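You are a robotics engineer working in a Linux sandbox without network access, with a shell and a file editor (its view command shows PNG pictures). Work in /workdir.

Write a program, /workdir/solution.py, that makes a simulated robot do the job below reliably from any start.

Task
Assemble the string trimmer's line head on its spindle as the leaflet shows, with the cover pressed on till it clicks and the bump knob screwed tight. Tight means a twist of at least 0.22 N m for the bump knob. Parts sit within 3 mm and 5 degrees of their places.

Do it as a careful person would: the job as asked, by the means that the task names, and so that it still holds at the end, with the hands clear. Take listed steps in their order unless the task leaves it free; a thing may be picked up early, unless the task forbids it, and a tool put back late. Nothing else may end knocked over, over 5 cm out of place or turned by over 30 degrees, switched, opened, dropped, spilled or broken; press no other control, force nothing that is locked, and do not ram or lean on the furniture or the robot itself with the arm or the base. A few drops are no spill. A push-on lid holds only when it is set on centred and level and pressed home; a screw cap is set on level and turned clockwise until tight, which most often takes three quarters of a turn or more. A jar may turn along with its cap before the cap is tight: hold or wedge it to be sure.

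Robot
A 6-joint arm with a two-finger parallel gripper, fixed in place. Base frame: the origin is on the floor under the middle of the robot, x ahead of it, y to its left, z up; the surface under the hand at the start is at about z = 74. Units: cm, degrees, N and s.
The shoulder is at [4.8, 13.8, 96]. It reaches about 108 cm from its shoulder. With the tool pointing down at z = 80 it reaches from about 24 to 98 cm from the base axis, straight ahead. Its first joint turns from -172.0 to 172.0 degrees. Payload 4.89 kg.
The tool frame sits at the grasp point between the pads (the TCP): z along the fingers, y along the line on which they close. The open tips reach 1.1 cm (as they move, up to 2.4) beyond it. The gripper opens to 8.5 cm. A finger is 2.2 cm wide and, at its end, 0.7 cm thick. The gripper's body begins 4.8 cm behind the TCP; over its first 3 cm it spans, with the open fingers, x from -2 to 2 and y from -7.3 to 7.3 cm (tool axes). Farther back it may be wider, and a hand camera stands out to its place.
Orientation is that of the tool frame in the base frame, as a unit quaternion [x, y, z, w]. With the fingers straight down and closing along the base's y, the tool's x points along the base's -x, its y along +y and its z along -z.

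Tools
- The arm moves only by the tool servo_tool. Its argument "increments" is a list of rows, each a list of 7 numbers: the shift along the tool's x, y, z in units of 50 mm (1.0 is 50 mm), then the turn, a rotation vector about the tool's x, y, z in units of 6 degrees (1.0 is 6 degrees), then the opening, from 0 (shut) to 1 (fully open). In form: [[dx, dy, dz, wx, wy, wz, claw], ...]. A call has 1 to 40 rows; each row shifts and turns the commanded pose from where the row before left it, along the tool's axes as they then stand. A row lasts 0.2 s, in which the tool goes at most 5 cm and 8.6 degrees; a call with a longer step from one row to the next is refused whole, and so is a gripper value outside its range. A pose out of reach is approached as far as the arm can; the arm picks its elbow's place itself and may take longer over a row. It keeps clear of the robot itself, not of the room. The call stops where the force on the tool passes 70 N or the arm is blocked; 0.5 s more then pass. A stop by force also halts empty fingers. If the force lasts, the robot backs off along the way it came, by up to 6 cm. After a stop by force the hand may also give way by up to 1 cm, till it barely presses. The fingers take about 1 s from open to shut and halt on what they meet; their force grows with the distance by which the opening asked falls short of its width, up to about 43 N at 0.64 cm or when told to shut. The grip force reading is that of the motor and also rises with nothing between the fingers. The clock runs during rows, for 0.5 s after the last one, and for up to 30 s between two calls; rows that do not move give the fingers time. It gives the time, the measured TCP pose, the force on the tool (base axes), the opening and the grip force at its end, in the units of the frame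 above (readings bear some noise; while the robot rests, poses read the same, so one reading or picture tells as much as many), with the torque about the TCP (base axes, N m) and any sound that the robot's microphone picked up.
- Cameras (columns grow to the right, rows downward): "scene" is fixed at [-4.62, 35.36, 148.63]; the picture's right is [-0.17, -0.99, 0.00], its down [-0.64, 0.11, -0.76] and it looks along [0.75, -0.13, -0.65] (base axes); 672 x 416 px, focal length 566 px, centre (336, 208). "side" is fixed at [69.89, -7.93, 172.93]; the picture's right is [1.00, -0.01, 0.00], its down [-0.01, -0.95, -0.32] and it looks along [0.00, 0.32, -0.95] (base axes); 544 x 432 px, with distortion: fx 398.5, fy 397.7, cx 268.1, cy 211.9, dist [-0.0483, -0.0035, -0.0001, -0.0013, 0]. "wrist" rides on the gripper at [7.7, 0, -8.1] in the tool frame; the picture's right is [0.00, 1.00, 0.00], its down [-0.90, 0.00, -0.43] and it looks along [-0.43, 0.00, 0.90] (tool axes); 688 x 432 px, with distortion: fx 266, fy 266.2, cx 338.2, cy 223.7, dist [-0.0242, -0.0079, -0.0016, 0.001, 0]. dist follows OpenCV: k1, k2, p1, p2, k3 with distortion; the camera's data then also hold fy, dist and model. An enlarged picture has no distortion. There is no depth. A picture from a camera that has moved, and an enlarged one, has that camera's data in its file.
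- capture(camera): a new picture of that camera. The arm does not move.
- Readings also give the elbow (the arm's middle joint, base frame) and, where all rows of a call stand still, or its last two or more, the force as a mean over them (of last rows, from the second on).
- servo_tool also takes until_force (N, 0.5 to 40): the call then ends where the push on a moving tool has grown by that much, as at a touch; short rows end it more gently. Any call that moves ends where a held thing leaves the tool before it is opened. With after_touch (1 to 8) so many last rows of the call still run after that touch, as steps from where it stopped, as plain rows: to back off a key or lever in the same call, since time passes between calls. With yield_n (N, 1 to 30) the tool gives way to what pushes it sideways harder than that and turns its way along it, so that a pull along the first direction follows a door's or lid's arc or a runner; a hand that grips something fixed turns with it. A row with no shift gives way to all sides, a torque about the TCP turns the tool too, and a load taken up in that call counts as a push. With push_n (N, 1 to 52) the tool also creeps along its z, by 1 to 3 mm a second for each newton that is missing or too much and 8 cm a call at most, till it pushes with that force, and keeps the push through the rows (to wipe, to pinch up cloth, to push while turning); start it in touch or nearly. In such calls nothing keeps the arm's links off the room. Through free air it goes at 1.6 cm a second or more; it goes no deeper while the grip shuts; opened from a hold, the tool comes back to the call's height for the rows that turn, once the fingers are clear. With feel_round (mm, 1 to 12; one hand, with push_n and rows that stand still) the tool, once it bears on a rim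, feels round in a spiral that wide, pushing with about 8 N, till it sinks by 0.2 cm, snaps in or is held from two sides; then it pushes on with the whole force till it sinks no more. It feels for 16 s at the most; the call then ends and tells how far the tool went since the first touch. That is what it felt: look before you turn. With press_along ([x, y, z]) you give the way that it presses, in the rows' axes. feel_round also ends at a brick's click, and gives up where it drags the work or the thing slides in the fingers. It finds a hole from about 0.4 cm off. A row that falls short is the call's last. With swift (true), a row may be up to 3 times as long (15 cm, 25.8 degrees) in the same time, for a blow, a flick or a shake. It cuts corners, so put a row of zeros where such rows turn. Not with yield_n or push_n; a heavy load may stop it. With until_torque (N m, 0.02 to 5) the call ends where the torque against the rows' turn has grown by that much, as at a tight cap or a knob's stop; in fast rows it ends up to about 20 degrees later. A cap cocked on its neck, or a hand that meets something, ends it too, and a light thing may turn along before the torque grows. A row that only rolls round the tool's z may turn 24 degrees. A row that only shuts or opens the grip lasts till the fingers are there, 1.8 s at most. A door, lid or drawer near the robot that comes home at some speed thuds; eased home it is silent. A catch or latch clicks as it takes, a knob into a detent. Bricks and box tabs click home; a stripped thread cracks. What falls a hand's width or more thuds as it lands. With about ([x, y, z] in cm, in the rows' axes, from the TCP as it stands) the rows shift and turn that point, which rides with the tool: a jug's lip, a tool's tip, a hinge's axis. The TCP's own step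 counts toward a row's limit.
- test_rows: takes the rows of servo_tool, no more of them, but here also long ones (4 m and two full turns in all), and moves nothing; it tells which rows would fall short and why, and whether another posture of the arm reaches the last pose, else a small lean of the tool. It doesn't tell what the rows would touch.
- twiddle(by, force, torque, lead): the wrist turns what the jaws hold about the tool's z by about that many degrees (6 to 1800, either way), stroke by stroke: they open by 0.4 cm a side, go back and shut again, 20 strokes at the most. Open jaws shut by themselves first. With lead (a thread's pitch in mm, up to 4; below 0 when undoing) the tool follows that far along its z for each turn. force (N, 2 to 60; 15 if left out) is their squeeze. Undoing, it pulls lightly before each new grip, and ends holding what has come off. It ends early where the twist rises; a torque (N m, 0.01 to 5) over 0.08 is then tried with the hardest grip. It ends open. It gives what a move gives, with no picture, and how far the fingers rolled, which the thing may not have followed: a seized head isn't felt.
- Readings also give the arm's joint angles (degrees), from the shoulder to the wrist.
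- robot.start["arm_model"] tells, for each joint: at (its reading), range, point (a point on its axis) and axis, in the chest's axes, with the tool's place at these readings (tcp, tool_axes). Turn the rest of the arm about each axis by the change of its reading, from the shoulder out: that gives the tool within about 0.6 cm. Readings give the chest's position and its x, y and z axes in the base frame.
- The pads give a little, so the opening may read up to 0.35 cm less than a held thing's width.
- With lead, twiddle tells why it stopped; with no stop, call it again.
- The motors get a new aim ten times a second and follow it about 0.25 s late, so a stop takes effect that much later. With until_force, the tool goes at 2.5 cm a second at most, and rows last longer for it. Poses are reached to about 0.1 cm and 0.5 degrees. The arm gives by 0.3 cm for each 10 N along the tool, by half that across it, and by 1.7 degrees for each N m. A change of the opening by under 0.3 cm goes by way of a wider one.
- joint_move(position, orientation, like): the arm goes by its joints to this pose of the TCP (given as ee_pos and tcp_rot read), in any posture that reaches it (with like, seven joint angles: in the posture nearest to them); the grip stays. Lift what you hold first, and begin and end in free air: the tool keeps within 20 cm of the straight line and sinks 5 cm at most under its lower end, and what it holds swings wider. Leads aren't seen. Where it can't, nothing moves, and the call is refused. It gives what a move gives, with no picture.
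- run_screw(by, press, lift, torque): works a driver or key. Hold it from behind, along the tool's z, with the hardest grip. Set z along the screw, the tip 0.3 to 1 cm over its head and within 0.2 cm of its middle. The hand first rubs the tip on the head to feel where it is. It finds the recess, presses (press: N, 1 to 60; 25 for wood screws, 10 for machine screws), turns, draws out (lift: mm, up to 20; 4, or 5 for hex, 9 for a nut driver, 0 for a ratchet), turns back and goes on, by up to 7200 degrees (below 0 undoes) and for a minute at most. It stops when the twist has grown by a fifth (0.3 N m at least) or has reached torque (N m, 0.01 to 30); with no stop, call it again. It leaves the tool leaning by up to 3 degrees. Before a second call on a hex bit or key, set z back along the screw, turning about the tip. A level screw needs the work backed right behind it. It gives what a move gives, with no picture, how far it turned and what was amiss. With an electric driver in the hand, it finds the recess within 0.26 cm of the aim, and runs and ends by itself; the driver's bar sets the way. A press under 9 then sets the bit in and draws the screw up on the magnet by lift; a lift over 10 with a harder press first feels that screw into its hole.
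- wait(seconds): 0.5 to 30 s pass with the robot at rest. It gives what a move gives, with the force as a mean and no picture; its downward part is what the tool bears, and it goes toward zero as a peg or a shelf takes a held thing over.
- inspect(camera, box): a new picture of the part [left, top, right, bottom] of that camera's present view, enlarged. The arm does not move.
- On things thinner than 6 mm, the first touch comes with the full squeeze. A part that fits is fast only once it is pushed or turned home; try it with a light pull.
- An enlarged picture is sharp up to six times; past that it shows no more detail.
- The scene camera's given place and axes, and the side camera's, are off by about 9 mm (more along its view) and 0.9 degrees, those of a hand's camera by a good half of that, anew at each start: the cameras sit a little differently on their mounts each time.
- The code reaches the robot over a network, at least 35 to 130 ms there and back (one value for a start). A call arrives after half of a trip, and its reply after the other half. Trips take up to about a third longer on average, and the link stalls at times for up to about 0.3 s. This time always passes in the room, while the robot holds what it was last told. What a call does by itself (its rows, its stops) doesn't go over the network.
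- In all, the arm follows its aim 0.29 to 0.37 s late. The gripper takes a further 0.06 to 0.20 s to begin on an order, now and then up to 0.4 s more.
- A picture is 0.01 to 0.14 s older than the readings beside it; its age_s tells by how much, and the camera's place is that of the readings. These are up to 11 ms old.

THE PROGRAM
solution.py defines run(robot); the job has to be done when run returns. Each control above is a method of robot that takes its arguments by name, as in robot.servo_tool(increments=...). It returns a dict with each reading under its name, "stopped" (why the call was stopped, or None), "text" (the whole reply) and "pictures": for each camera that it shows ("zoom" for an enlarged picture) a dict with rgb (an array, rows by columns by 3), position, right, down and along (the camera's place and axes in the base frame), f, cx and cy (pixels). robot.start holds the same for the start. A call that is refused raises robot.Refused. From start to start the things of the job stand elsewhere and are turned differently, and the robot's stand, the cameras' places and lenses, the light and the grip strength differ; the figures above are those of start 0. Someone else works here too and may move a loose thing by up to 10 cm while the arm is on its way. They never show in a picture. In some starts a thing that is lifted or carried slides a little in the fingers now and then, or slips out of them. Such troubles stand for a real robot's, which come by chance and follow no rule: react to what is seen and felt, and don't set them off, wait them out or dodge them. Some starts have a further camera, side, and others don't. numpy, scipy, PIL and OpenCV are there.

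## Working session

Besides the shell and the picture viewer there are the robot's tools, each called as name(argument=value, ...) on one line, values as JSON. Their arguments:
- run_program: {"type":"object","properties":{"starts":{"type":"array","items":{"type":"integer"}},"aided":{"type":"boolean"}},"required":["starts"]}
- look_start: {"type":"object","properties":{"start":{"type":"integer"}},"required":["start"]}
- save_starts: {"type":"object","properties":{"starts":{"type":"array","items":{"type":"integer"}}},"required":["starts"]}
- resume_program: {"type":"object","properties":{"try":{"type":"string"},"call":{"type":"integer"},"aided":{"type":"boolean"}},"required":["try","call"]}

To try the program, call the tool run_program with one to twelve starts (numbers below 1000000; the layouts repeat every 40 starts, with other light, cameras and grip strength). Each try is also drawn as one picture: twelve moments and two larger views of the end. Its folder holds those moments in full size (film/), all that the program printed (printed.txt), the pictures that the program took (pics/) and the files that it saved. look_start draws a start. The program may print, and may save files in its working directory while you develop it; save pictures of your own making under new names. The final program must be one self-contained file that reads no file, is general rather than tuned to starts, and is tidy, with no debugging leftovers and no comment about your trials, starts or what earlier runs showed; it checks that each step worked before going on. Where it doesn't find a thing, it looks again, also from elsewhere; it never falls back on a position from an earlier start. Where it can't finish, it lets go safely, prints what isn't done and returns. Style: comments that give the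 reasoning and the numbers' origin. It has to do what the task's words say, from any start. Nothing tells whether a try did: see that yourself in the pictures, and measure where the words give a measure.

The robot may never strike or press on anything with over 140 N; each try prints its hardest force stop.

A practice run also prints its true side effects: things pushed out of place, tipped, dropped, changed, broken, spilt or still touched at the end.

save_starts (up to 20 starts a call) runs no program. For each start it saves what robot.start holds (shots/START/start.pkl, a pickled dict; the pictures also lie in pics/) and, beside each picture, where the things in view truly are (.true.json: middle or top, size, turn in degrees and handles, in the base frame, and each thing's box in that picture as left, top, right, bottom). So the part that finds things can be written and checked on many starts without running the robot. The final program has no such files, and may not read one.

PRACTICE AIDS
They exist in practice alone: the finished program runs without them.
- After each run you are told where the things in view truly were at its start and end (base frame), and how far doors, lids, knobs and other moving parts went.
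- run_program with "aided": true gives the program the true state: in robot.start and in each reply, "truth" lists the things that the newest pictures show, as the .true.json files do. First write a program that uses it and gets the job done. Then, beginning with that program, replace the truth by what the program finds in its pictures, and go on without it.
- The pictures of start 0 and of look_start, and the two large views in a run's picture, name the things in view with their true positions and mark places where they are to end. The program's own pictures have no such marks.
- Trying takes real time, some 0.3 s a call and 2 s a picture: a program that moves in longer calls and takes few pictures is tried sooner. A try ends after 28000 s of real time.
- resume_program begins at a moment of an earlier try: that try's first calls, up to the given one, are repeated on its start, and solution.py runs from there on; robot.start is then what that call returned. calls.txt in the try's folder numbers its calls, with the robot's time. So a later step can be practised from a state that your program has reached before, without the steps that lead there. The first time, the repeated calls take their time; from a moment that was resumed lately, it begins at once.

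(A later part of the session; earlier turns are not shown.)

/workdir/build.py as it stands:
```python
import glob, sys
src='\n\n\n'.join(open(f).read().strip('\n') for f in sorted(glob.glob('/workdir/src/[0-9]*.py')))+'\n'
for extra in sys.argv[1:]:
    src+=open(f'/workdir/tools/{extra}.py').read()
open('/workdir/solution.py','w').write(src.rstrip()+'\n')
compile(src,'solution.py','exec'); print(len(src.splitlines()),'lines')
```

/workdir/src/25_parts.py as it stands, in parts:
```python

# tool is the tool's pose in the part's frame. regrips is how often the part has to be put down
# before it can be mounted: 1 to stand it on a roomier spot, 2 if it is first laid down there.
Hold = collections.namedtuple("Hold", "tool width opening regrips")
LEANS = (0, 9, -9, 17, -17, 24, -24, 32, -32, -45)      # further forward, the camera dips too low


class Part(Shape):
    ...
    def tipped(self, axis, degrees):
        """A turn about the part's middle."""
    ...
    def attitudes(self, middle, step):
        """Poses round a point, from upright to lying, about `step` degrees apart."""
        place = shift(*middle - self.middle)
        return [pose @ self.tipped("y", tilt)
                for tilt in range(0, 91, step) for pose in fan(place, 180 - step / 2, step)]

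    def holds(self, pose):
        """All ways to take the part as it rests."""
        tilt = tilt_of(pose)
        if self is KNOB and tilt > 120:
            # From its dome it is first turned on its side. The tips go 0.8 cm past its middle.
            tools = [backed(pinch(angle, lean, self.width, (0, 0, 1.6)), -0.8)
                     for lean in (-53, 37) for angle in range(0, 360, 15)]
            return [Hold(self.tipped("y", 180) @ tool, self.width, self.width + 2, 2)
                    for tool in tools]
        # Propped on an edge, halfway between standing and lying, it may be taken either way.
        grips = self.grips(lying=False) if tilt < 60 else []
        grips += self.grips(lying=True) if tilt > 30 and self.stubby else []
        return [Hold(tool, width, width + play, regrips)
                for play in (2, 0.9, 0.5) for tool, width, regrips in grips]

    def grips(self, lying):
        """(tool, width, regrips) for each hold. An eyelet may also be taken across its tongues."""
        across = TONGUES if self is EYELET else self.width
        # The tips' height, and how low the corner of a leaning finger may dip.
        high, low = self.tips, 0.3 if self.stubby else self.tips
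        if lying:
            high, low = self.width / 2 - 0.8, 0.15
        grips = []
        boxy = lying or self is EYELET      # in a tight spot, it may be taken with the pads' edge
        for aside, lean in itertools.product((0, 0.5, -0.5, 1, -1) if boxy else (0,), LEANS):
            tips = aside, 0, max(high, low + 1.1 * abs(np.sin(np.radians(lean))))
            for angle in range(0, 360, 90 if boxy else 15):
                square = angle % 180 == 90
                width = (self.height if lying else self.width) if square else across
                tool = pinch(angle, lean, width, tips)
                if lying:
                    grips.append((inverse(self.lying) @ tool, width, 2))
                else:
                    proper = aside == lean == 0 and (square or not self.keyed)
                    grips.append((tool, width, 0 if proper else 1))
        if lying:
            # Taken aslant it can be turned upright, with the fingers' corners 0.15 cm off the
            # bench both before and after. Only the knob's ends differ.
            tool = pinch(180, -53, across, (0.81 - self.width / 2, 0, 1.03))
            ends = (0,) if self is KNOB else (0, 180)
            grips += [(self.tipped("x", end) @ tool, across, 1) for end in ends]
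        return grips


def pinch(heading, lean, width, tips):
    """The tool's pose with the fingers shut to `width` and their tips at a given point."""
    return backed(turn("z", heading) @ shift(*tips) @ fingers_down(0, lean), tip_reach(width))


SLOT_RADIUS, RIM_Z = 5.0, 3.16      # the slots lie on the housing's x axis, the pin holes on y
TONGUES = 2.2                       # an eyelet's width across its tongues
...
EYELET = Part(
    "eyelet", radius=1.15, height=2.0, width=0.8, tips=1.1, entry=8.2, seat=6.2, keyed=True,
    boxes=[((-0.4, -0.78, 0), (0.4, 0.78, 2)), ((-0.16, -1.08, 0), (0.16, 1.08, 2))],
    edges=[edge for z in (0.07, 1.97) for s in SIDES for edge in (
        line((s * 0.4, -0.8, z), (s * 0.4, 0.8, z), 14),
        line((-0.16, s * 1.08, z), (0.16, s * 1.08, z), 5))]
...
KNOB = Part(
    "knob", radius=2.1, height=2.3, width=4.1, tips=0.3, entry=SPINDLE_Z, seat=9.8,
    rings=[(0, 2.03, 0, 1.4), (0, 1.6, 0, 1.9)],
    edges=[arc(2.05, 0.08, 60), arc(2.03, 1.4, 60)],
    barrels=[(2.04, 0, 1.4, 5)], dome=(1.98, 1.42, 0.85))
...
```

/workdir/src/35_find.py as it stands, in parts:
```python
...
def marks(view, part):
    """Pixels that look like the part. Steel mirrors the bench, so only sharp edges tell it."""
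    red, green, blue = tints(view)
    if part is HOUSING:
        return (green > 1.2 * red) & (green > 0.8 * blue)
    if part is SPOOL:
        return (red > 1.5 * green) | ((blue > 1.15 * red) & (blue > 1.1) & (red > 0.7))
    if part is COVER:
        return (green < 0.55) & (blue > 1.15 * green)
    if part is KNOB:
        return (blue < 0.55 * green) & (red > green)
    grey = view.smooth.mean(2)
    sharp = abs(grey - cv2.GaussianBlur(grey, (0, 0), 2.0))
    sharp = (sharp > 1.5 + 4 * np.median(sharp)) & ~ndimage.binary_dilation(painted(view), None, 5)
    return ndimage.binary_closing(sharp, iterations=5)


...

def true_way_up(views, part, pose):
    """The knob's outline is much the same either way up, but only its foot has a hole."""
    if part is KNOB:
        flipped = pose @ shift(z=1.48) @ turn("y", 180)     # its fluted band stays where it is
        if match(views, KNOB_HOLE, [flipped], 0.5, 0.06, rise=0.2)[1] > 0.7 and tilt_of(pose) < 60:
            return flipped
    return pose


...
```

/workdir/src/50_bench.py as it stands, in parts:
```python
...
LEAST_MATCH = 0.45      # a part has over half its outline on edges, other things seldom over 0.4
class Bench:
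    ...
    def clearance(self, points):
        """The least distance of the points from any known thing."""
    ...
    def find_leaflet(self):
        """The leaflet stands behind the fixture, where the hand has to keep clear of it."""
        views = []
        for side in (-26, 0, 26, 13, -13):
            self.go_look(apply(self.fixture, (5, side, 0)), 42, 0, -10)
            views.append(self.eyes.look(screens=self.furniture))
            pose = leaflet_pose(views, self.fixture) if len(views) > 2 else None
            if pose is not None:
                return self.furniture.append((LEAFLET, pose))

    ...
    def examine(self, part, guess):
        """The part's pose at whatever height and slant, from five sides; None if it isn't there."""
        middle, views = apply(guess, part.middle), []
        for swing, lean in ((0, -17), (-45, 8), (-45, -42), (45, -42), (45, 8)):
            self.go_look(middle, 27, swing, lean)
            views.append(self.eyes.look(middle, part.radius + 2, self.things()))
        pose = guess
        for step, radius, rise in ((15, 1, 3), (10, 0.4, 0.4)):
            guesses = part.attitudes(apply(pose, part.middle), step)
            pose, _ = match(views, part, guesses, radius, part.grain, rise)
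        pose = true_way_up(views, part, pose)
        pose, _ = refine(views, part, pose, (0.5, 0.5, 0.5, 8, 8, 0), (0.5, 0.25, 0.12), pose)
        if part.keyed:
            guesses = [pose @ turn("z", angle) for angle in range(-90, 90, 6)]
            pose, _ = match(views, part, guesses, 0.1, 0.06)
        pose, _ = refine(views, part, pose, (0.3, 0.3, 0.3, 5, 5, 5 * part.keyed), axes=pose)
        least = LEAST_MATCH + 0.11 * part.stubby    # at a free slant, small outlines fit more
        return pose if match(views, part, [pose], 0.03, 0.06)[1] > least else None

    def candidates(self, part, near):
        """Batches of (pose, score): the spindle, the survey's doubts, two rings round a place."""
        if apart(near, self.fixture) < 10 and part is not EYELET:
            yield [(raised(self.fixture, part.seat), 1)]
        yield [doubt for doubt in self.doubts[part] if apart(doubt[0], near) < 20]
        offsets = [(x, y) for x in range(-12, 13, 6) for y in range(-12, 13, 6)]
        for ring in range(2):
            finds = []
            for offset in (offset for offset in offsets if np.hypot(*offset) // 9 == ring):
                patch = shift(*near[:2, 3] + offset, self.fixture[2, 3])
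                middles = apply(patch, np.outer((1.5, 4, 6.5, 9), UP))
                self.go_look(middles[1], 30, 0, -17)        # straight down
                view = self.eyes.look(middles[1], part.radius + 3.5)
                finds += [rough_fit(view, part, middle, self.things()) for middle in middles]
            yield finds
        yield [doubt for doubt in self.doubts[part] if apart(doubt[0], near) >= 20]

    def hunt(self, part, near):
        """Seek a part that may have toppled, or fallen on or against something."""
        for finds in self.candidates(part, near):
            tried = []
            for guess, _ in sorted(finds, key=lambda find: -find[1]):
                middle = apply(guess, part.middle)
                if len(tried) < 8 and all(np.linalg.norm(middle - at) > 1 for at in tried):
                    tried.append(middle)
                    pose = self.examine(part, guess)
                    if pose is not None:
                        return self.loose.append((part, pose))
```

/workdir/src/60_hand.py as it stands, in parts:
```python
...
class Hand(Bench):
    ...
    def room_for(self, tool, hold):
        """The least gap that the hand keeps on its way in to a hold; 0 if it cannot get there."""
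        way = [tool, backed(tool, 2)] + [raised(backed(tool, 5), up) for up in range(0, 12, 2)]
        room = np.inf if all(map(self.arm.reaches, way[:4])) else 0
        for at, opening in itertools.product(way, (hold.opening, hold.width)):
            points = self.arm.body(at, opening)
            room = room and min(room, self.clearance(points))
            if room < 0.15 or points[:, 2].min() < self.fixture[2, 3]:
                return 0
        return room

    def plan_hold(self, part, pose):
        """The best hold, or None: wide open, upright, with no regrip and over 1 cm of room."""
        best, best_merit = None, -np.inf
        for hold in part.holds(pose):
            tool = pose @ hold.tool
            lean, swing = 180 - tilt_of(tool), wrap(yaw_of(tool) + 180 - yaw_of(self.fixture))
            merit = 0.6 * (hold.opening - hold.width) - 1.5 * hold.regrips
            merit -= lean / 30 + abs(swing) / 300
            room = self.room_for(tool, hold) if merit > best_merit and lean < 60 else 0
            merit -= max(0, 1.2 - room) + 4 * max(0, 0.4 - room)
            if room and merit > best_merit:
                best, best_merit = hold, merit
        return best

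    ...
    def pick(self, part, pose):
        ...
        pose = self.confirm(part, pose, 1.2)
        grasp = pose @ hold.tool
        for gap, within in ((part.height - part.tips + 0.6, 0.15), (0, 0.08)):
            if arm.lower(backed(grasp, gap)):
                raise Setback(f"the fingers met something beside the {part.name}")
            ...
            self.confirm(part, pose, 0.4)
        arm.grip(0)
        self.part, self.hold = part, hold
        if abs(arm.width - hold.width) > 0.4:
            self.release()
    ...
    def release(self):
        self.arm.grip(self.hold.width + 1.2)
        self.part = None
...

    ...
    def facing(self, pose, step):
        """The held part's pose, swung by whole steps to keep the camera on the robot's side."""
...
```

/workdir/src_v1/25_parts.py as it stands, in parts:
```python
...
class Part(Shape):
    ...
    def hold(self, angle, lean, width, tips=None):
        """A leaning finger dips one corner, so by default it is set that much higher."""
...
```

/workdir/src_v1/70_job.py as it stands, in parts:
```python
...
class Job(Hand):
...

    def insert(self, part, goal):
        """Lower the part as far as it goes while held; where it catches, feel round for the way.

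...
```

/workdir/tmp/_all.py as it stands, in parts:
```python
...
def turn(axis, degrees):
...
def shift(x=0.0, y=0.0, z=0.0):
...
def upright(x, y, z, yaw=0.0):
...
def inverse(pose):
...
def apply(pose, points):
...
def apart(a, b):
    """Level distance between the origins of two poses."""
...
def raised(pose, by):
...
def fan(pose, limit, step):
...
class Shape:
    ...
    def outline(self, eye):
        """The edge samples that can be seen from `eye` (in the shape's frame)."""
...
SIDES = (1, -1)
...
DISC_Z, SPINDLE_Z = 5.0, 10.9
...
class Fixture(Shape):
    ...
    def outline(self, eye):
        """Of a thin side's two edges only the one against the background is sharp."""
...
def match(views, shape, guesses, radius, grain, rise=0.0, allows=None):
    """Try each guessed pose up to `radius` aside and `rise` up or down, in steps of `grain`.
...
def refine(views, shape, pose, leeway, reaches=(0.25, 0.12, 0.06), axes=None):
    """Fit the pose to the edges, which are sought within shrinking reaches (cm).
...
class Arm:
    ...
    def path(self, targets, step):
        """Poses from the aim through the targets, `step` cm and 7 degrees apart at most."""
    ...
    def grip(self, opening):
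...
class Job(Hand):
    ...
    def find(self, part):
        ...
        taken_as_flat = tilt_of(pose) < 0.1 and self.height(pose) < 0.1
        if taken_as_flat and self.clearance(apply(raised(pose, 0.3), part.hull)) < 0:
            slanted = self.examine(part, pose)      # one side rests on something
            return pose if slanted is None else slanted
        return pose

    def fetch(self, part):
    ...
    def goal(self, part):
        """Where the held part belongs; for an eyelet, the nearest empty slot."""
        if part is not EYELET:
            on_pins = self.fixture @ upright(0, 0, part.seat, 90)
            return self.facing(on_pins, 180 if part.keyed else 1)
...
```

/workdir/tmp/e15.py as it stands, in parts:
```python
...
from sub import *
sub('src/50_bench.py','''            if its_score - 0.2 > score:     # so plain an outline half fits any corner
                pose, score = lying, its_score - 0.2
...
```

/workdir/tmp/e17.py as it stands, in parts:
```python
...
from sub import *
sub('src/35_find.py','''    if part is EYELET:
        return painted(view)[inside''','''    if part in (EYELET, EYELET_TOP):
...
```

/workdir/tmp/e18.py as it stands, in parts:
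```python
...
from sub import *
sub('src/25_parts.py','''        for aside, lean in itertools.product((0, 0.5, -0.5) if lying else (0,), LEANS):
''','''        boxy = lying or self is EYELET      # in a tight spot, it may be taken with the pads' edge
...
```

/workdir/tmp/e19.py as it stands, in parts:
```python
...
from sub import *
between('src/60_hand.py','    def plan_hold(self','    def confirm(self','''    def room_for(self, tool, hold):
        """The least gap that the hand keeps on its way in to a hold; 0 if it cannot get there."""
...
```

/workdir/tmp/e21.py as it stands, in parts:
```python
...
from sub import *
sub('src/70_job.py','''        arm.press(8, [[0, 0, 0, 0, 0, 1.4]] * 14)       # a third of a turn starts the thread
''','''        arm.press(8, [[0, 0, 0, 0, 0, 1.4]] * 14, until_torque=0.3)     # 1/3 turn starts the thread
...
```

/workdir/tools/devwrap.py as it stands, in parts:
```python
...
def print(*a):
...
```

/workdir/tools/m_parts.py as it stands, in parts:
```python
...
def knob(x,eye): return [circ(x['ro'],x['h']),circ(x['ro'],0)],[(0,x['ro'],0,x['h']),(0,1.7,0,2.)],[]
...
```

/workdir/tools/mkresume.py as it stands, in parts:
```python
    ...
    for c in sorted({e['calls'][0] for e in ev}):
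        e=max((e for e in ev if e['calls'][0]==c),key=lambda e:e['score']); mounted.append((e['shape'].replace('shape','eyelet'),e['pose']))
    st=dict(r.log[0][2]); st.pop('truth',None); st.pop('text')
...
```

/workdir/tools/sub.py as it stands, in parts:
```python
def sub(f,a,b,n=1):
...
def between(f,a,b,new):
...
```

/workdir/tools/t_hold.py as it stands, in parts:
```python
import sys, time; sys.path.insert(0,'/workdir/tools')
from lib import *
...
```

```bash
cd /workdir; cp -r src tmp/src_b; python - <<'E'
import sys; sys.path.insert(0,'/workdir/tools')
from sub import *
f='src/25_parts.py'
sub(f,'''# tool is the tool's pose in the part's frame. regrips is how often the part has to be put down
# before it can be mounted: 1 to stand it on a roomier spot, 2 if it is first laid down there.
Hold = collections.namedtuple("Hold", "tool width opening regrips")
''','''# tool is the tool's pose in the part's frame. regrips is how often the part has to be put down
# before it can be mounted: 1 to stand it on a roomier spot, 2 if it is first laid down there.
# A skew hold is by two corners, so the part may turn as the fingers shut.
Hold = collections.namedtuple("Hold", "tool width opening regrips skew", defaults=[False])
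''')
sub(f,'''        return [pose @ self.tipped("y", tilt)
                for tilt in range(0, 91, step) for pose in fan(place, 180 - step / 2, step)]
''','''        return [pose @ self.tipped(axis, tilt) for axis in ("yx" if self is EYELET else "y")
                for tilt in range(0, 91, step) for pose in fan(place, 180 - step / 2, step)]
''')
between(f,'        # Propped on an edge','\n\ndef pinch(','''        # Propped on an edge, halfway between standing and lying, it may be taken either way.
        holds = self.tight_holds(lying=False) if tilt < 60 or self is EYELET else []
        holds += self.tight_holds(lying=True) if tilt > 30 and self.stubby else []
        return [hold._replace(opening=hold.width + play) for play in (2, 0.9, 0.5) for hold in holds]

    def tight_holds(self, lying):
        """Holds with no play yet in the opening. An eyelet may also be taken across its tongues."""
        across = TONGUES if self is EYELET else self.width
        sizes = across, self.height if lying else self.width
        # The tips' height, and how low the corner of a leaning finger may dip.
        high, low = self.tips, 0.3 if self.stubby else self.tips
        if lying:
            high, low = self.width / 2 - 0.8, 0.2
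        holds = []
        boxy = lying or self is EYELET      # in a tight spot, it may be taken with the pads' edge
        for aside, lean in itertools.product((0, 0.5, -0.5, 0.9, -0.9) if boxy else (0,), LEANS):
            tips = aside, 0, max(high, low + 1.1 * abs(np.sin(np.radians(lean))))
            for angle in range(0, 360, 15):
                skew = boxy and angle % 90 > 0
                if skew and not (lying and self is EYELET):
                    continue
                width = abs(turn("z", angle)[0, :2]) @ sizes if boxy else self.width
                tool = pinch(angle, lean, width, tips)
                if lying:
                    holds.append(Hold(inverse(self.lying) @ tool, width, width, 2, skew))
                else:
                    proper = aside == lean == 0 and (angle % 180 == 90 or not self.keyed)
                    holds.append(Hold(tool, width, width, 0 if proper else 1))
        if lying:
            # Taken aslant it can be turned upright, with the fingers' corners 0.15 cm off the
            # bench both before and after. Only the knob's ends differ.
            tool = pinch(180, -53, across, (0.81 - self.width / 2, 0, 1.03))
            ends = (0,) if self is KNOB else (0, 180)
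            holds += [Hold(self.tipped("x", end) @ tool, across, across, 1) for end in ends]
        return holds
''')
f='src/35_find.py'
between(f,'def true_way_up','    if part is KNOB:','''def true_way_up(views, part, pose):
    """Decides between poses of a like outline.

    Only the knob's foot has a hole. An eyelet's faces are alike, so the lower one counts as +x.
    """
    if part is EYELET and pose[2, 0] > 0:
        return pose @ turn("z", 180)
''')
f='src/50_bench.py'
between(f,'        pose = true_way_up(views, part, pose)\n        pose, _ = refine(views, part, pose, (0.5, 0.5, 0.5','        yield [doubt for doubt in self.doubts[part] if apart(doubt[0], near) < 20]','''        pose = true_way_up(views, part, pose)
        pose, _ = refine(views, part, pose, (0.5, 0.5, 0.5, 8, 8, 0), (0.5, 0.25, 0.12), pose)
        if part.keyed:
            guesses = [pose @ turn("z", angle) for angle in range(-90, 90, 6)]
            pose = true_way_up(views, part, match(views, part, guesses, 0.1, 0.06)[0])
        pose, _ = refine(views, part, pose, (0.3, 0.3, 0.3, 5, 5, 5 * part.keyed), axes=pose)
        # A fit to the leaflet's drawings sinks deeper into things than the spindle (0.4 cm in
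        # radius) does into the knob.
        core = apply(pose, part.core)
        if min(self.clearance(core), core[:, 2].min() - self.fixture[2, 3]) < -0.45:
            return None
        least = LEAST_MATCH + 0.13 * part.stubby    # at a free slant, small outlines fit more
        return pose if match(views, part, [pose], 0.03, 0.06)[1] > least else None

    def places(self, part):
        """Where such a part is still wanted on the head."""
        if part is not EYELET:
            return [self.fixture @ upright(0, 0, part.seat, 90)]    # the holes over the pins
        housing, latest = self.mounted[0][1], self.mounted[-1][1]
        slots = [housing @ shift(side * SLOT_RADIUS, 0, part.seat - DISC_Z) for side in SIDES]
        return [slot for slot in slots if apart(slot, latest) > 1]

    def candidates(self, part, near):
        """Batches of (pose, score): its own place, the survey's doubts, two rings round `near`."""
        yield [(raised(place, 1), 1) for place in self.places(part) if apart(place, near) < 8]
''')
sub(f,"return self.loose.append((part, pose))","return self.loose.insert(0, (part, pose))      # first, as it may be in the way")
f='src/60_hand.py'
sub(f,"if room < 0.15 or","if room < 0.1 or")
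sub(f,"- 1.5 * hold.regrips\n","- 1.5 * (hold.regrips + hold.skew)\n")
sub(f,"if abs(arm.width - hold.width) > 0.4:","if abs(arm.width - hold.width) > (1.3 if hold.skew else 0.4):")
sub(f,"self.arm.grip(self.hold.width + 1.2)","self.arm.grip(min(self.hold.width + 1.2, self.hold.opening))")
f='src/70_job.py'
sub(f,'''        if taken_as_flat and self.clearance(apply(raised(pose, 0.3), part.hull)) < 0:
            slanted = self.examine(part, pose)      # one side rests on something
            return pose if slanted is None else slanted
        return pose
''','''        propped = taken_as_flat and self.clearance(apply(raised(pose, 0.3), part.hull)) < 0
        seen = self.examine(part, pose) if propped or self.hold and self.hold.skew else None
        return pose if seen is None else seen
''')
between(f,'''        if part is not EYELET:
            on_pins''','    def insert(','''        place = min(self.places(part), key=lambda place: apart(place, self.arm.pose))
        return self.facing(place, 180 if part.keyed else 1)

''')
E
grep -n "goal" src/70_job.py | head -3; python tools/t_hold.py; awk 'length>100{print FILENAME": "FNR}' src/*.py
for r in 220 224 225 226; do grep -n "DROP eyelet\|seat" runs/049_start$r/verbose.txt | cut -c1-80; done; sed -n 106,110p runs/049_start220/calls.txt
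```

```text
42:    def goal(self, part):
47:    def insert(self, part, goal):
55:        self.arm.lower(self.tool_for(raised(goal, high + 0.35)))
case True
standing 3 12 1.57
lying 10 12 7.2
0.8000000000000005 0 0.13
src/25_parts.py: 52
src/50_bench.py: 227
14:[70]    seat housing [-0.06 -0.01  0.01] 0.95 True
25:[94]    seat eyelet [ 0.17  0.01 -0.03] 0.77 True
30:[108] DROP eyelet 17 18 [([-0.1, -5.1, 8.8], 41)]
31:[117]    seat eyelet [ 0.11 -0.21 -0.28] 0.6 False
9:[55]    seat housing [0.04 0.02 0.01] 0.9 True
14:[67] DROP eyelet 13 14 [([-7.1, 36.4, 1.1], 0), ([-0.1, 5.2, 8.8], 40)]
15:[76]    seat eyelet [-0.1   0.11 -0.22] 0.52 False
12:[62]    seat housing [ 0.03  0.05 -0.02] 0.93 True
18:[74] DROP eyelet 21 22 [([-6.4, 10.7, 1.1], 0), ([-0.8, 7.7, 0.9], 56)]
19:[83]    seat eyelet [ 0.01  0.02 -0.  ] 0.41 False
36:[146]    seat eyelet [ 0.   -0.02 -0.02] 0.9 True
54:[198] DROP eyelet 17 18 [([0.3, -5.0, 8.8], 146)]
55:[207]    seat eyelet [-0.15 -0.15 -0.02] 0.55 False
9:[65]    seat housing [ 0.05 -0.04 -0.01] 0.95 True
14:[77] DROP eyelet 12 13 [([4.9, 7.7, 1.1], 0)]
15:[82]    seat eyelet [-0.05  0.09 -0.05] 1.0 True
27:[119] DROP eyelet 17 18 [([-0.7, -3.1, 5.9], 90)]
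28:[128]    seat eyelet [ 0.08 -0.   -0.18] 0.44 False
106 177.6 s servo_tool
107 177.7 s capture
108 177.8 s capture
109 179.3 s servo_tool
110 183.4 s servo_tool
```

```bash
cd /workdir; python - <<'E'
import sys; sys.path.insert(0,'/workdir/tools')
from sub import *
f='src/25_parts.py'
sub(f,'''            for angle in range(0, 360, 15):
                skew = boxy and angle % 90 > 0
                if skew and not (lying and self is EYELET):
                    continue
''','''            for angle in range(0, 360, 90 if lying and self is not EYELET else 15):
''')
sub(f,"tool = pinch(angle, lean, width, tips)\n","tool, skew = pinch(angle, lean, width, tips), boxy and angle % 90 > 0\n")
sub(f,"0 if proper else 1))","0 if proper else 1, skew))")
sub(f,"return [hold._replace(opening=hold.width + play) for play in (2, 0.9, 0.5) for hold in holds]","return [hold._replace(opening=hold.width + play)\n                for play in (2, 0.9, 0.5) for hold in holds]")
f='src/60_hand.py'
sub(f,'''        self.part, self.hold = part, hold
        if abs(arm.width - hold.width) > (1.3 if hold.skew else 0.4):''','''        if hold.skew:       # it may have turned to any of its widths
            hold = hold._replace(width=max(arm.width, part.width))
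        self.part, self.hold = part, hold
        if abs(arm.width - hold.width) > 0.4:''')
sub('src/50_bench.py','''                    if pose is not None:
                        return self.loose.insert(0, (part, pose))      # first, as it may be in the way''','''                    if pose is not None:    # it goes first, as it may be in its twin's way
                        return self.loose.insert(0, (part, pose))''')
sub('tools/mkresume.py',"; mounted.append((e['shape'].replace('shape','eyelet'),e['pose']))","; mounted+=[(e['shape'].replace('shape','eyelet'),e['pose'])]*int(e['score']>0.68)")
E
python tools/t_hold.py; python tools/mkresume.py 049_start220:109 049_start224:68 049_start225:199 049_start226:120; python build.py devwrap resume
```

```text
case True
standing 11 12 8.01
lying 10 12 8.35
0.8000000000000005 0 0.22
1648 lines
```

resume_program(try="049_start220", call=109)

```text
start 220: the program ran to its end; ended at 380 s after 147 calls; force stops 0; side effects: none; picture: runs/050_start220/film.png
truly, at the start (base frame, cm): line head housing middle [16.2, 54.5, 76.1], turned 179.0 degrees; line eyelet middle [4.3, 53.8, 75.0], turned 89.0 degrees; line eyelet middle [24.0, 72.6, 75.0], turned -23.0 degrees; feed spring middle [43.8, 50.1, 74.7], turned -62.0 degrees; wound line spool middle [73.6, 52.8, 76.0], turned 11.0 degrees; spool cover middle [66.9, 68.4, 75.0], turned -107.0 degrees; bump knob middle [31.0, 46.3, 75.1], turned -119.0 degrees
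truly, at the end (base frame, cm): line head housing middle [39.0, 58.0, 81.1], turned 180.0 degrees; line eyelet middle [34.1, 57.9, 81.2], turned 0.0 degrees; line eyelet middle [44.0, 58.0, 81.2], turned 0.0 degrees; feed spring middle [43.8, 50.1, 74.7], turned -62.0 degrees; wound line spool middle [73.6, 52.8, 76.0], turned 11.0 degrees; spool cover middle [66.9, 68.4, 75.0], turned -107.0 degrees; bump knob middle [31.0, 46.3, 75.1], turned -119.0 degrees; leaflet middle [35.3, 90.2, 87.3], turned 10.0 degrees
truly, parts that move: left bar clamp sliding jaw slides from 200 (shut) to -100 (open) mm: -0 at the start, -0 to -0 on the way, -0 at the end
[102] examine eyelet [-0.  -4.9  8.2] t0 -> [-0.1 -5.1  8.7] t41 [0.62, 0.66, 0.96, 0.75, 0.81, 0.75]
[145] The line head is assembled, with the cover latched and the knob tight.
[146] cpu 64.7 calls 147 time 379.8
```

resume_program(try="049_start225", call=199)

```text
start 225: the program ran to its end; ended at 534 s after 146 calls; force stops 0; side effects: none; picture: runs/051_start225/film.png
truly, at the start (base frame, cm): line head housing middle [49.0, 42.9, 76.1], turned -63.0 degrees; line eyelet middle [45.8, 27.1, 75.0], turned -4.0 degrees; line eyelet middle [25.4, 44.5, 75.0], turned 125.0 degrees; feed spring middle [26.7, 38.8, 74.7], turned -78.0 degrees; wound line spool middle [75.1, -9.0, 76.0], turned -168.0 degrees; spool cover middle [66.0, 8.0, 75.0], turned 54.0 degrees; bump knob middle [77.4, 12.9, 75.1], turned -70.0 degrees
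truly, at the end (base frame, cm): line head housing middle [58.0, 24.1, 81.1], turned -45.0 degrees; line eyelet middle [54.5, 27.6, 81.2], turned -45.0 degrees; line eyelet middle [61.5, 20.6, 81.2], turned 136.0 degrees; feed spring middle [26.7, 38.8, 74.7], turned -78.0 degrees; wound line spool middle [75.1, -9.0, 76.0], turned -168.0 degrees; spool cover middle [66.0, 8.0, 75.0], turned 54.0 degrees; bump knob middle [77.4, 12.9, 75.1], turned -70.0 degrees; leaflet middle [78.0, 49.8, 87.3], turned -58.0 degrees
[109] examine eyelet [ 0.1 -5.   8.2] t0 -> [ 0.2 -5.   8.7] t34 [0.55, 0.67, 0.96, 0.76, 0.88, 0.76]
[144] The line head is assembled, with the cover latched and the knob tight.
[145] cpu 64.2 calls 146 time 533.7
```

resume_program(try="049_start226", call=120)

```text
start 226: the program ran to its end; ended at 594 s after 208 calls; force stops 0; side effects: none; picture: runs/052_start226/film.png
truly, at the start (base frame, cm): line head housing middle [5.0, 66.2, 76.1], turned -15.0 degrees; line eyelet middle [17.6, 49.6, 75.0], turned -152.0 degrees; line eyelet middle [26.4, 62.9, 75.0], turned -4.0 degrees; feed spring middle [22.8, 75.9, 74.7], turned 110.0 degrees; wound line spool middle [72.4, 60.0, 76.0], turned -163.0 degrees; spool cover middle [48.1, 67.6, 75.0], turned 60.0 degrees; bump knob middle [46.0, 54.5, 75.1], turned 122.0 degrees
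truly, at the end (base frame, cm): line head housing middle [34.1, 58.0, 81.1], turned 0.0 degrees; line eyelet middle [29.1, 57.9, 81.2], turned -180.0 degrees; line eyelet middle [39.0, 58.0, 81.2], turned 0.0 degrees; feed spring middle [22.8, 75.9, 74.7], turned 110.0 degrees; wound line spool middle [72.4, 60.0, 76.0], turned -163.0 degrees; spool cover middle [48.1, 67.6, 75.0], turned 60.0 degrees; bump knob middle [46.0, 54.5, 75.1], turned 122.0 degrees; leaflet middle [42.3, 91.5, 87.3], turned 4.0 degrees
truly, parts that move: left bar clamp sliding jaw slides from 200 (shut) to -100 (open) mm: -0 at the start, -0 to -0 on the way, -0 at the end
[142] examine eyelet [-0.7 -3.2  6.5] t80 -> [-0.7 -3.1  5.8] t91 [0.65, 0.79, 0.98, 0.85, 0.81, 0.81]
[169] examine eyelet [-11.6 -15.5   0.4] t90 -> [-11.8 -15.5   0.4] t88 [0.62, 0.71, 0.95, 0.81, 0.82, 0.8]
[206] The line head is assembled, with the cover latched and the knob tight.
[207] cpu 183.1 calls 208 time 593.6
```

```bash
cd /workdir; printf '\n_DROP.update(p=0.55, lo=0.6, hi=0.9)\nMOST_TRIES = 3\n' > tools/near.py; python build.py devwrap dropper near
```

```text
1658 lines
```

run_program(starts=[240,241,242,243,244,245,246,247], aided=true)

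```text
start 240: the program ran to its end; ended at 1838 s after 738 calls; force stops 0; side effects: none; picture: runs/053_start240/film.png
truly, at the start (base frame, cm): line head housing middle [49.9, 53.3, 76.1], turned -137.0 degrees; line eyelet middle [43.3, 29.8, 75.0], turned -74.0 degrees; line eyelet middle [56.4, 48.3, 75.0], turned -54.0 degrees; feed spring middle [58.6, 25.0, 74.7], turned 82.0 degrees; wound line spool middle [80.5, 3.8, 76.0], turned -39.0 degrees; spool cover middle [84.0, 23.7, 75.0], turned -58.0 degrees; bump knob middle [67.5, 11.9, 75.1], turned -142.0 degrees; throttle cable guide middle [32.3, 55.5, 74.9], turned -40.0 degrees; stop switch middle [27.7, 62.0, 74.9], turned -75.0 degrees; vibration damper middle [37.5, 62.2, 74.9], turned -45.0 degrees; vibration damper middle [32.5, 67.2, 74.9], turned -45.0 degrees; handle thumb screw middle [44.7, 68.5, 76.3], turned -45.0 degrees; handle thumb screw middle [40.1, 73.0, 76.3], turned -45.0 degrees; screw block middle [42.4, 70.7, 75.3], turned -45.0 degrees
truly, at the end (base frame, cm): line head housing middle [68.6, 27.6, 81.1], turned 134.0 degrees; line eyelet middle [70.3, 26.3, 80.5], turned -53.0 degrees; line eyelet middle [65.1, 31.1, 81.2], turned -46.0 degrees; feed spring middle [58.6, 25.0, 74.7], turned 82.0 degrees; wound line spool middle [80.5, 3.8, 76.0], turned -39.0 degrees; spool cover middle [84.0, 23.7, 75.0], turned -58.0 degrees; bump knob middle [67.5, 11.9, 75.1], turned -142.0 degrees; leaflet middle [92.3, 47.5, 87.3], turned -46.0 degrees
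[99] DROP eyelet 16 21 [([0.4, -2.1, 6.6], 90)]
[108] Trying again: the eyelet is not seen in its place
[300] examine eyelet [ 0.3 -2.1  6.5] t80 -> [ 0.3 -2.2  6.5] t91 [0.57, 0.57, 0.95, 0.59, 0.82, 0.59]
[300] Trying again: the hand cannot get at the eyelet
[737] Gave up: the eyelet was not found. Not done: eyelet, spring, spool, cover, knob.
[738] cpu 924.6 calls 739 time 1837.8

start 241: the program ran to its end; ended at 730 s after 323 calls; force stops 0; side effects: none; picture: runs/053_start241/film.png
truly, at the start (base frame, cm): line head housing middle [54.8, 46.5, 76.1], turned 44.0 degrees; line eyelet middle [51.9, 26.8, 75.0], turned 121.0 degrees; line eyelet middle [36.1, 43.3, 75.0], turned 43.0 degrees; feed spring middle [85.1, 35.6, 74.7], turned -28.0 degrees; wound line spool middle [86.9, 18.9, 76.0], turned 41.0 degrees; spool cover middle [105.6, 11.2, 75.0], turned 33.0 degrees; bump knob middle [75.3, 4.8, 75.1], turned 69.0 degrees; throttle cable guide middle [32.3, 55.5, 74.9], turned -40.0 degrees; vibration damper middle [37.5, 62.2, 74.9], turned -45.0 degrees; stop switch middle [27.7, 62.0, 74.9], turned -75.0 degrees; vibration damper middle [32.5, 67.2, 74.9], turned -45.0 degrees; handle thumb screw middle [44.7, 68.4, 76.3], turned -45.0 degrees; handle thumb screw middle [40.2, 73.0, 76.3], turned -45.0 degrees; screw block middle [42.4, 70.7, 75.3], turned -45.0 degrees
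truly, at the end (base frame, cm): line head housing middle [68.6, 27.5, 81.1], turned -45.0 degrees; line eyelet middle [65.1, 31.1, 81.2], turned 136.0 degrees; line eyelet middle [72.1, 24.0, 81.2], turned -44.0 degrees; feed spring middle [68.5, 27.5, 80.1], turned -28.0 degrees; wound line spool middle [68.6, 27.5, 81.8], turned 10.0 degrees; spool cover middle [68.6, 27.5, 82.6], turned 52.0 degrees; bump knob middle [68.6, 27.6, 84.9], turned 22.0 degrees; leaflet middle [90.4, 52.9, 87.3], turned -42.0 degrees
[108] DROP eyelet 20 25 [([-11.7, 34.2, 1.1], 0)]
[108] Trying again: the part slipped out of the fingers
[188] DROP spool 11 17 [([6.1, -26.9, 2.1], 0)]
[196] Trying again: the spool is not seen in its place
[259] Trying again: the part slipped out of the fingers
[322] The line head is assembled, with the cover latched and the knob tight.
[323] cpu 69.2 calls 324 time 729.9

start 242: the program ran to its end; ended at 1196 s after 654 calls; force stops 0; side effects: none; picture: runs/053_start242/film.png
truly, at the start (base frame, cm): line head housing middle [62.8, 40.8, 76.1], turned -135.0 degrees; line eyelet middle [48.3, 30.1, 75.0], turned -146.0 degrees; line eyelet middle [34.5, 43.0, 75.0], turned -31.0 degrees; feed spring middle [47.5, 36.2, 74.7], turned -150.0 degrees; wound line spool middle [51.9, 21.5, 76.0], turned -31.0 degrees; spool cover middle [99.2, 25.4, 75.0], turned -27.0 degrees; bump knob middle [72.0, 3.7, 75.1], turned 76.0 degrees
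truly, at the end (base frame, cm): line head housing middle [65.0, 24.0, 81.1], turned -45.0 degrees; line eyelet middle [68.5, 20.5, 81.2], turned 135.0 degrees; line eyelet middle [61.4, 27.5, 81.2], turned 136.0 degrees; feed spring middle [64.9, 24.1, 80.1], turned -146.0 degrees; wound line spool middle [64.9, 24.0, 81.8], turned -118.0 degrees; spool cover middle [78.5, 10.7, 75.0], turned 107.0 degrees; bump knob middle [72.0, 3.7, 75.1], turned 76.0 degrees; leaflet middle [81.2, 53.6, 87.3], turned -51.0 degrees
[55] DROP housing 12 18 [([-15.8, 22.4, 2.1], 0)]
[63] Trying again: the housing is not seen in its place
[117] DROP eyelet 15 21 [([-7.6, 16.2, 1.0], 0), ([-2.0, 12.1, 1.0], 0)]
[126] Trying again: the eyelet is not seen in its place
[196] DROP eyelet 12 17 [([-1.8, -1.5, 5.8], 90)]
[205] Trying again: the eyelet is not seen in its place
[368] examine eyelet [-1.8 -1.6  6.5] t40 -> [-1.7 -1.6  5.7] t90 [0.59, 0.79, 0.99, 0.87, 0.85, 0.86]
[433] DROP spring 11 18 [([-3.3, 19.4, 0.7], 0)]
[433] Trying again: the part slipped out of the fingers
[483] DROP spool 9 15 [([-18.4, 20.5, 2.0], 0)]
[491] Trying again: the spool is not seen in its place
[554] DROP cover 15 20 [([-0.0, -18.9, 1.0], 180)]
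[554] Trying again: the part slipped out of the fingers
[568] Trying again: the cover is not where it was seen
[648] examine cover [  0.1 -19.3   4. ] t20 -> [  0.1 -18.9   0.8] t1 [0.6, 0.69, 0.58, 0.52, 0.57]
[652] Gave up: the cover is not where it was seen. Not done: cover, knob.
[654] cpu 319.5 calls 655 time 1195.8

start 243: the program ran to its end; ended at 721 s after 456 calls; force stops 0; side effects: none; picture: runs/053_start243/film.png
truly, at the start (base frame, cm): line head housing middle [21.3, 63.6, 76.1], turned 0.0 degrees; line eyelet middle [39.2, 54.8, 75.0], turned -96.0 degrees; line eyelet middle [1.0, 53.7, 75.0], turned -149.0 degrees; feed spring middle [17.9, 50.6, 74.7], turned -111.0 degrees; wound line spool middle [68.2, 65.6, 76.0], turned 163.0 degrees; spool cover middle [50.5, 66.0, 75.0], turned -125.0 degrees; bump knob middle [46.0, 51.8, 75.1], turned -100.0 degrees
truly, at the end (base frame, cm): line head housing middle [34.0, 63.0, 81.1], turned 0.0 degrees; line eyelet middle [39.0, 63.0, 81.2], turned -180.0 degrees; line eyelet middle [29.0, 63.0, 81.2], turned 0.0 degrees; feed spring middle [34.0, 63.0, 80.1], turned -110.0 degrees; wound line spool middle [54.4, 59.4, 76.0], turned -88.0 degrees; spool cover middle [50.6, 66.0, 75.0], turned -125.0 degrees; bump knob middle [46.0, 51.8, 75.1], turned -100.0 degrees; leaflet middle [38.3, 90.8, 87.3], turned 1.0 degrees
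truly, parts that move: left bar clamp release button slides from 0 (shut) to 5 (open) mm: -0 at the start, -0 to -0 on the way, -0 at the end; left bar clamp sliding jaw slides from 200 (shut) to -100 (open) mm: -0 at the start, -0 to -0 on the way, -0 at the end
[59] DROP housing 11 14 [([0.1, -0.0, 7.1], 0)]
[77] DROP eyelet 12 21 [([-8.1, -5.1, 1.0], 0), ([-4.8, 16.2, 0.4], 90)]
[77] Trying again: the part slipped out of the fingers
[205] examine eyelet [-4.9 16.1  0.4] t90 -> [-4.9 16.1  0.3] t88 [0.72, 0.75, 0.98, 0.79, 0.83, 0.77]
[283] DROP eyelet 10 17 [([-3.3, -10.1, 1.0], 0)]
[292] Trying again: the eyelet is not seen in its place
[372] Trying again: the spool is not where it was seen
[416] DROP spool 17 23 [([-2.5, -20.5, 2.6], 153)]
[424] Trying again: the spool is not seen in its place
[454] Gave up: the spool is not where it was seen. Not done: spool, cover, knob.
[456] cpu 166.5 calls 457 time 721.2

start 244: the program ran to its end; ended at 1998 s after 931 calls; force stops 0; side effects: none; picture: runs/053_start244/film.png
truly, at the start (base frame, cm): line head housing middle [4.6, 69.7, 76.1], turned -167.0 degrees; line eyelet middle [25.4, 80.8, 75.0], turned 54.0 degrees; line eyelet middle [1.0, 52.1, 75.0], turned 13.0 degrees; feed spring middle [21.0, 75.7, 74.7], turned -109.0 degrees; wound line spool middle [73.8, 61.8, 76.0], turned 129.0 degrees; spool cover middle [63.4, 78.3, 75.0], turned 45.0 degrees; bump knob middle [32.3, 59.2, 75.1], turned 139.0 degrees; throttle cable guide middle [-6.4, 62.1, 74.9], turned 5.0 degrees; stop switch middle [-14.2, 63.4, 74.9], turned -30.0 degrees; vibration damper middle [-7.5, 70.5, 74.9], turned 0.0 degrees
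truly, at the end (base frame, cm): line head housing middle [39.1, 68.0, 81.1], turned -180.0 degrees; line eyelet middle [34.1, 68.0, 81.2], turned 0.0 degrees; line eyelet middle [44.1, 68.0, 81.2], turned 0.0 degrees; feed spring middle [36.4, 67.1, 81.1], turned -79.0 degrees; wound line spool middle [73.8, 61.8, 76.0], turned 129.0 degrees; spool cover middle [63.4, 78.3, 75.0], turned 45.0 degrees; bump knob middle [32.3, 59.2, 75.1], turned 139.0 degrees
truly, parts that move: left bar clamp release button slides from 0 (shut) to 5 (open) mm: -0 at the start, -0 to -0 on the way, -0 at the end; left bar clamp sliding jaw slides from 200 (shut) to -100 (open) mm: -0 at the start, -0 to -0 on the way, -0 at the end; right bar clamp sliding jaw slides from 200 (shut) to -100 (open) mm: -0 at the start, -0 to -0 on the way, -0 at the end; right bar clamp release button slides from 0 (shut) to 5 (open) mm: -0 at the start, -0 to -0 on the way, -0 at the end
[125] DROP spring 14 17 [([-0.8, 2.7, 7.2], 90)]
[134] Trying again: the spring is not seen in its place
[528] Trying again: the spring was not found
[929] Gave up: the spring was not found. Not done: spring, spool, cover, knob.
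[931] cpu 626.4 calls 932 time 1998.1

start 245: the program ran to its end; ended at 526 s after 222 calls; force stops 0; side effects: none; picture: runs/053_start245/film.png
truly, at the start (base frame, cm): line head housing middle [38.4, 52.0, 76.1], turned 65.0 degrees; line eyelet middle [52.0, 38.6, 75.0], turned -157.0 degrees; line eyelet middle [50.1, 43.0, 75.0], turned -176.0 degrees; feed spring middle [54.0, 55.6, 74.7], turned 144.0 degrees; wound line spool middle [79.6, -4.0, 76.0], turned -78.0 degrees; spool cover middle [92.8, 16.4, 75.0], turned 34.0 degrees; bump knob middle [76.7, 26.5, 75.1], turned 142.0 degrees; throttle cable guide middle [21.7, 59.0, 74.9], turned -40.0 degrees; vibration damper middle [26.9, 65.8, 74.9], turned -45.0 degrees; handle thumb screw middle [34.1, 72.0, 76.3], turned -45.0 degrees
truly, at the end (base frame, cm): line head housing middle [58.0, 31.1, 81.1], turned 134.0 degrees; line eyelet middle [61.4, 27.5, 81.2], turned -47.0 degrees; feed spring middle [58.0, 31.2, 80.1], turned 144.0 degrees; wound line spool middle [58.0, 31.1, 81.8], turned -79.0 degrees; spool cover middle [58.0, 31.1, 82.6], turned 33.0 degrees; bump knob middle [58.0, 31.1, 84.9], turned 155.0 degrees; leaflet middle [79.5, 51.3, 87.3], turned -48.0 degrees
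truly, parts that move: left bar clamp release button slides from 0 (shut) to 5 (open) mm: -0 at the start, -0 to -0 on the way, -0 at the end; left bar clamp sliding jaw slides from 200 (shut) to -100 (open) mm: -0 at the start, -0 to -0 on the way, -0 at the end
[57] DROP housing 18 21 [([0.1, 0.1, 7.2], 0)]
[185] DROP knob 12 16 [([16.2, -22.7, 1.2], 0)]
[185] Trying again: the part slipped out of the fingers
[221] The line head is assembled, with the cover latched and the knob tight.
[222] cpu 31.0 calls 223 time 526.0

start 246: the program ran to its end; ended at 2030 s after 909 calls; force stops 0; side effects: none; picture: runs/053_start246/film.png
truly, at the start (base frame, cm): line head housing middle [-1.0, 72.1, 76.1], turned 1.0 degrees; line eyelet middle [20.1, 48.9, 75.0], turned -152.0 degrees; line eyelet middle [8.4, 59.7, 75.0], turned -159.0 degrees; feed spring middle [18.4, 70.7, 74.7], turned -135.0 degrees; wound line spool middle [61.3, 55.1, 76.0], turned 38.0 degrees; spool cover middle [43.9, 52.4, 75.0], turned -112.0 degrees; bump knob middle [48.3, 72.3, 75.1], turned -20.0 degrees
truly, at the end (base frame, cm): line head housing middle [29.0, 58.0, 81.1], turned 1.0 degrees; line eyelet middle [33.9, 58.0, 81.2], turned 1.0 degrees; line eyelet middle [24.0, 57.9, 81.2], turned -180.0 degrees; feed spring middle [29.0, 58.0, 80.1], turned 150.0 degrees; wound line spool middle [29.0, 58.0, 81.8], turned 38.0 degrees; spool cover middle [35.8, 56.1, 79.6], turned -113.0 degrees; bump knob middle [48.3, 72.3, 75.1], turned -20.0 degrees; leaflet middle [27.5, 92.0, 87.3], turned 1.0 degrees
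[51] DROP housing 20 23 [([0.4, -0.0, 12.2], 16)]
[101] DROP eyelet 15 18 [([2.2, 1.2, 5.9], 90)]
[110] Trying again: the eyelet is not seen in its place
[258] examine eyelet [2.2 1.2 6.5] t80 -> [2.3 1.2 5.8] t87 [0.67, 0.74, 0.96, 0.79, 0.82, 0.78]
[284] examine eyelet [ 0.1 14.8  0.4] t90 -> [ 0.  14.9  0.4] t90 [0.63, 0.7, 0.97, 0.79, 0.8, 0.77]
[391] DROP cover 12 16 [([-1.9, -6.8, 5.7], 63)]
[391] Trying again: the part slipped out of the fingers
[650] Trying again: the cover was not found
[908] Gave up: the cover was not found. Not done: cover, knob.
[909] cpu 658.2 calls 910 time 2030.0

start 247: the program ran to its end; ended at 927 s after 480 calls; force stops 0; side effects: none; picture: runs/053_start247/film.png
truly, at the start (base frame, cm): line head housing middle [59.0, 27.8, 76.1], turned -87.0 degrees; line eyelet middle [50.5, 39.6, 75.0], turned -109.0 degrees; line eyelet middle [46.5, 51.7, 75.0], turned 50.0 degrees; feed spring middle [76.5, 41.7, 74.7], turned -141.0 degrees; wound line spool middle [87.7, -2.5, 76.0], turned -44.0 degrees; spool cover middle [86.5, 15.0, 75.0], turned -143.0 degrees; bump knob middle [76.2, 8.0, 75.1], turned -9.0 degrees; throttle cable guide middle [39.3, 55.5, 74.9], turned -40.0 degrees; vibration damper middle [44.5, 62.2, 74.9], turned -45.0 degrees; stop switch middle [34.7, 62.0, 74.9], turned -75.0 degrees; vibration damper middle [39.6, 67.2, 74.9], turned -45.0 degrees; handle thumb screw middle [51.7, 68.5, 76.3], turned -45.0 degrees; handle thumb screw middle [47.2, 73.0, 76.3], turned -45.0 degrees; screw block middle [49.5, 70.7, 75.3], turned -45.0 degrees
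truly, at the end (base frame, cm): line head housing middle [75.7, 27.6, 81.1], turned -45.0 degrees; line eyelet middle [72.4, 26.7, 79.8], turned 88.0 degrees; line eyelet middle [72.2, 31.1, 81.2], turned 134.0 degrees; feed spring middle [76.5, 41.7, 74.7], turned -141.0 degrees; wound line spool middle [87.7, -2.5, 76.0], turned -44.0 degrees; spool cover middle [86.5, 15.0, 75.0], turned -143.0 degrees; bump knob middle [76.2, 8.0, 75.1], turned -9.0 degrees; leaflet middle [101.3, 42.5, 87.3], turned -59.0 degrees
[76] DROP eyelet 13 22 [([-9.4, 26.2, 1.0], 0), ([-1.7, 16.7, 1.0], 0)]
[76] Trying again: the part slipped out of the fingers
[132] DROP eyelet 16 23 [([-2.6, 1.9, 5.8], 90)]
[141] Trying again: the eyelet is not seen in its place
[310] examine eyelet [-2.4  2.   6.5] t80 -> [-2.5  2.   5.7] t91 [0.68, 0.78, 0.97, 0.79, 0.86, 0.78]
[310] Trying again: the hand cannot get at the eyelet
[466] examine eyelet [-2.5  2.   6.5] t80 -> [-2.5  2.   5.7] t90 [0.68, 0.74, 0.97, 0.8, 0.81, 0.79]
[478] Gave up: the eyelet is stuck on the head. Not done: eyelet, spring, spool, cover, knob.
[480] cpu 426.1 calls 481 time 927.2
```

```bash
cd /workdir; cat > tools/t_nat.py <<'E'
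import sys; sys.path.insert(0,'/workdir/tools')
from lib import *
n=0
for d in sorted(glob.glob('/workdir/runs/0*')):
    if not os.path.exists(d+'/log.pkl'): continue
    try: log,ev=pickle.load(open(d+'/log.pkl','rb'))
    except Exception: continue
    c=[e for e in ev if e.get('kind')=='cal']
    if not c: continue
    n+=1; fix=c[-1]['fix']
    for i,(nm,kw,r) in enumerate(log):
        if 'left the tool' in str(r.get('stopped')) and not any(x[0]=='capture' for x in log[i:i+3]):
            f=[e for e in ev if e['kind']=='fit' and e['call']<=i]
            p=apply(inverse(fix),r['ee_pos'])
            print(d[-12:],i,f[-1]['shape'] if f else '?',p.round(1),'r %.1f'%np.hypot(*p[:2]),len(kw.get('increments',[])))
print(n)
E
python tools/t_nat.py
```

```text
s/014_start3 54 ? [-0.1 -0.2 16. ] r 0.2 9
s/015_start3 173 eyelet [-12.1  -2.9   8.6] r 12.4 7
s/016_start3 62 housing [ 0.2  7.7 16.2] r 7.7 14
s/017_start9 150 cover [ -5.2 -11.5  13.1] r 12.7 16
/018_start13 90 eyelet [-3.2 19.6  8.6] r 19.9 21
s/018_start3 197 knob [-7.6 -8.2 11.8] r 11.1 16
/018_start41 130 spring [12.9 -4.5  8.6] r 13.6 17
/018_start41 211 cover [  4.3 -33.    8.5] r 33.3 10
/018_start41 238 cover [  4.7 -33.    8.5] r 33.3 8
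/018_start42 157 spool [-5.2  3.6 17. ] r 6.3 15
/018_start43 116 eyelet [ -7.2 -13.6   8.7] r 15.4 20
/018_start43 199 spool [  2.  -26.4   9.7] r 26.5 24
/018_start44 55 housing [ 1.2 25.7  9.2] r 25.7 24
/018_start45 180 spool [ -7.4 -31.1   9.9] r 32.0 27
/018_start46 98 eyelet [-9.7 10.6  8.6] r 14.3 26
s/018_start6 105 eyelet [-0.1  5.  13.2] r 5.0 13
/019_start51 172 spring [-0.7  9.  12.3] r 9.0 14
/019_start51 264 cover [ 2.9 -8.7 14.9] r 9.1 15
/032_start80 141 spool [ -6.5 -19.7  10. ] r 20.8 20
/032_start82 74 eyelet [-4.4 20.7  8.9] r 21.2 21
/032_start83 89 eyelet [-9.6 -5.   8.5] r 10.8 11
/032_start83 203 cover [ 1.4 -8.4 15.3] r 8.5 16
/033_start98 231 knob [ 1.8 -9.8 12.7] r 10.0 22
034_start123 86 eyelet [ -6.2 -15.2   8.8] r 16.4 17
034_start123 140 eyelet [ -7.1 -16.6   8.9] r 18.1 17
036_start124 55 housing [ 1.3 27.3  9.3] r 27.3 24
036_start124 423 spool [ -3.5 -17.3   9.9] r 17.6 23
036_start124 478 cover [-0.1 -0.  15.6] r 0.1 19
036_start127 240 knob [-0.   0.1 15.8] r 0.1 4
037_start121 211 knob [-0.2 -0.1 15.8] r 0.2 4
037_start127 353 knob [-0.1  0.  16.2] r 0.1 4
037_start129 263 knob [11.6 -1.  10.2] r 11.7 16
042_start128 311 knob [  5.2 -14.7   6.8] r 15.6 4
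042_start131 176 spring [-2.2 17.2  7.8] r 17.3 25
044_start135 188 cover [  6.3 -20.7   8.4] r 21.6 21
044_start135 227 knob [ 4.1 -3.3 14.4] r 5.3 16
044_start136 79 eyelet [ 0.3 21.1  8.8] r 21.1 20
044_start138 160 spool [ -4.3 -33.1  10. ] r 33.4 7
044_start138 188 spool [ -2.6 -41.9  10. ] r 41.9 8
044_start138 232 spool [ -3.  -25.3  10. ] r 25.5 23
044_start139 191 knob [-7.8 -3.5 12.7] r 8.5 14
044_start139 205 knob [-6.2 -2.1 13.7] r 6.5 14
/046_start22 141 spool [-1.6 -4.9 17.3] r 5.1 20
049_start221 195 knob [-0.   0.  15.9] r 0.0 4
049_start223 121 spool [ -0.8 -18.6  10.1] r 18.6 20
049_start223 191 knob [-0.1 -0.  16.2] r 0.1 4
049_start224 442 eyelet [-3.7 20.5  8.8] r 20.9 21
049_start227 233 knob [-5.7 -2.8 13.9] r 6.4 15
053_start241 259 cover [  4.3 -15.7   8.8] r 16.3 22
146
```

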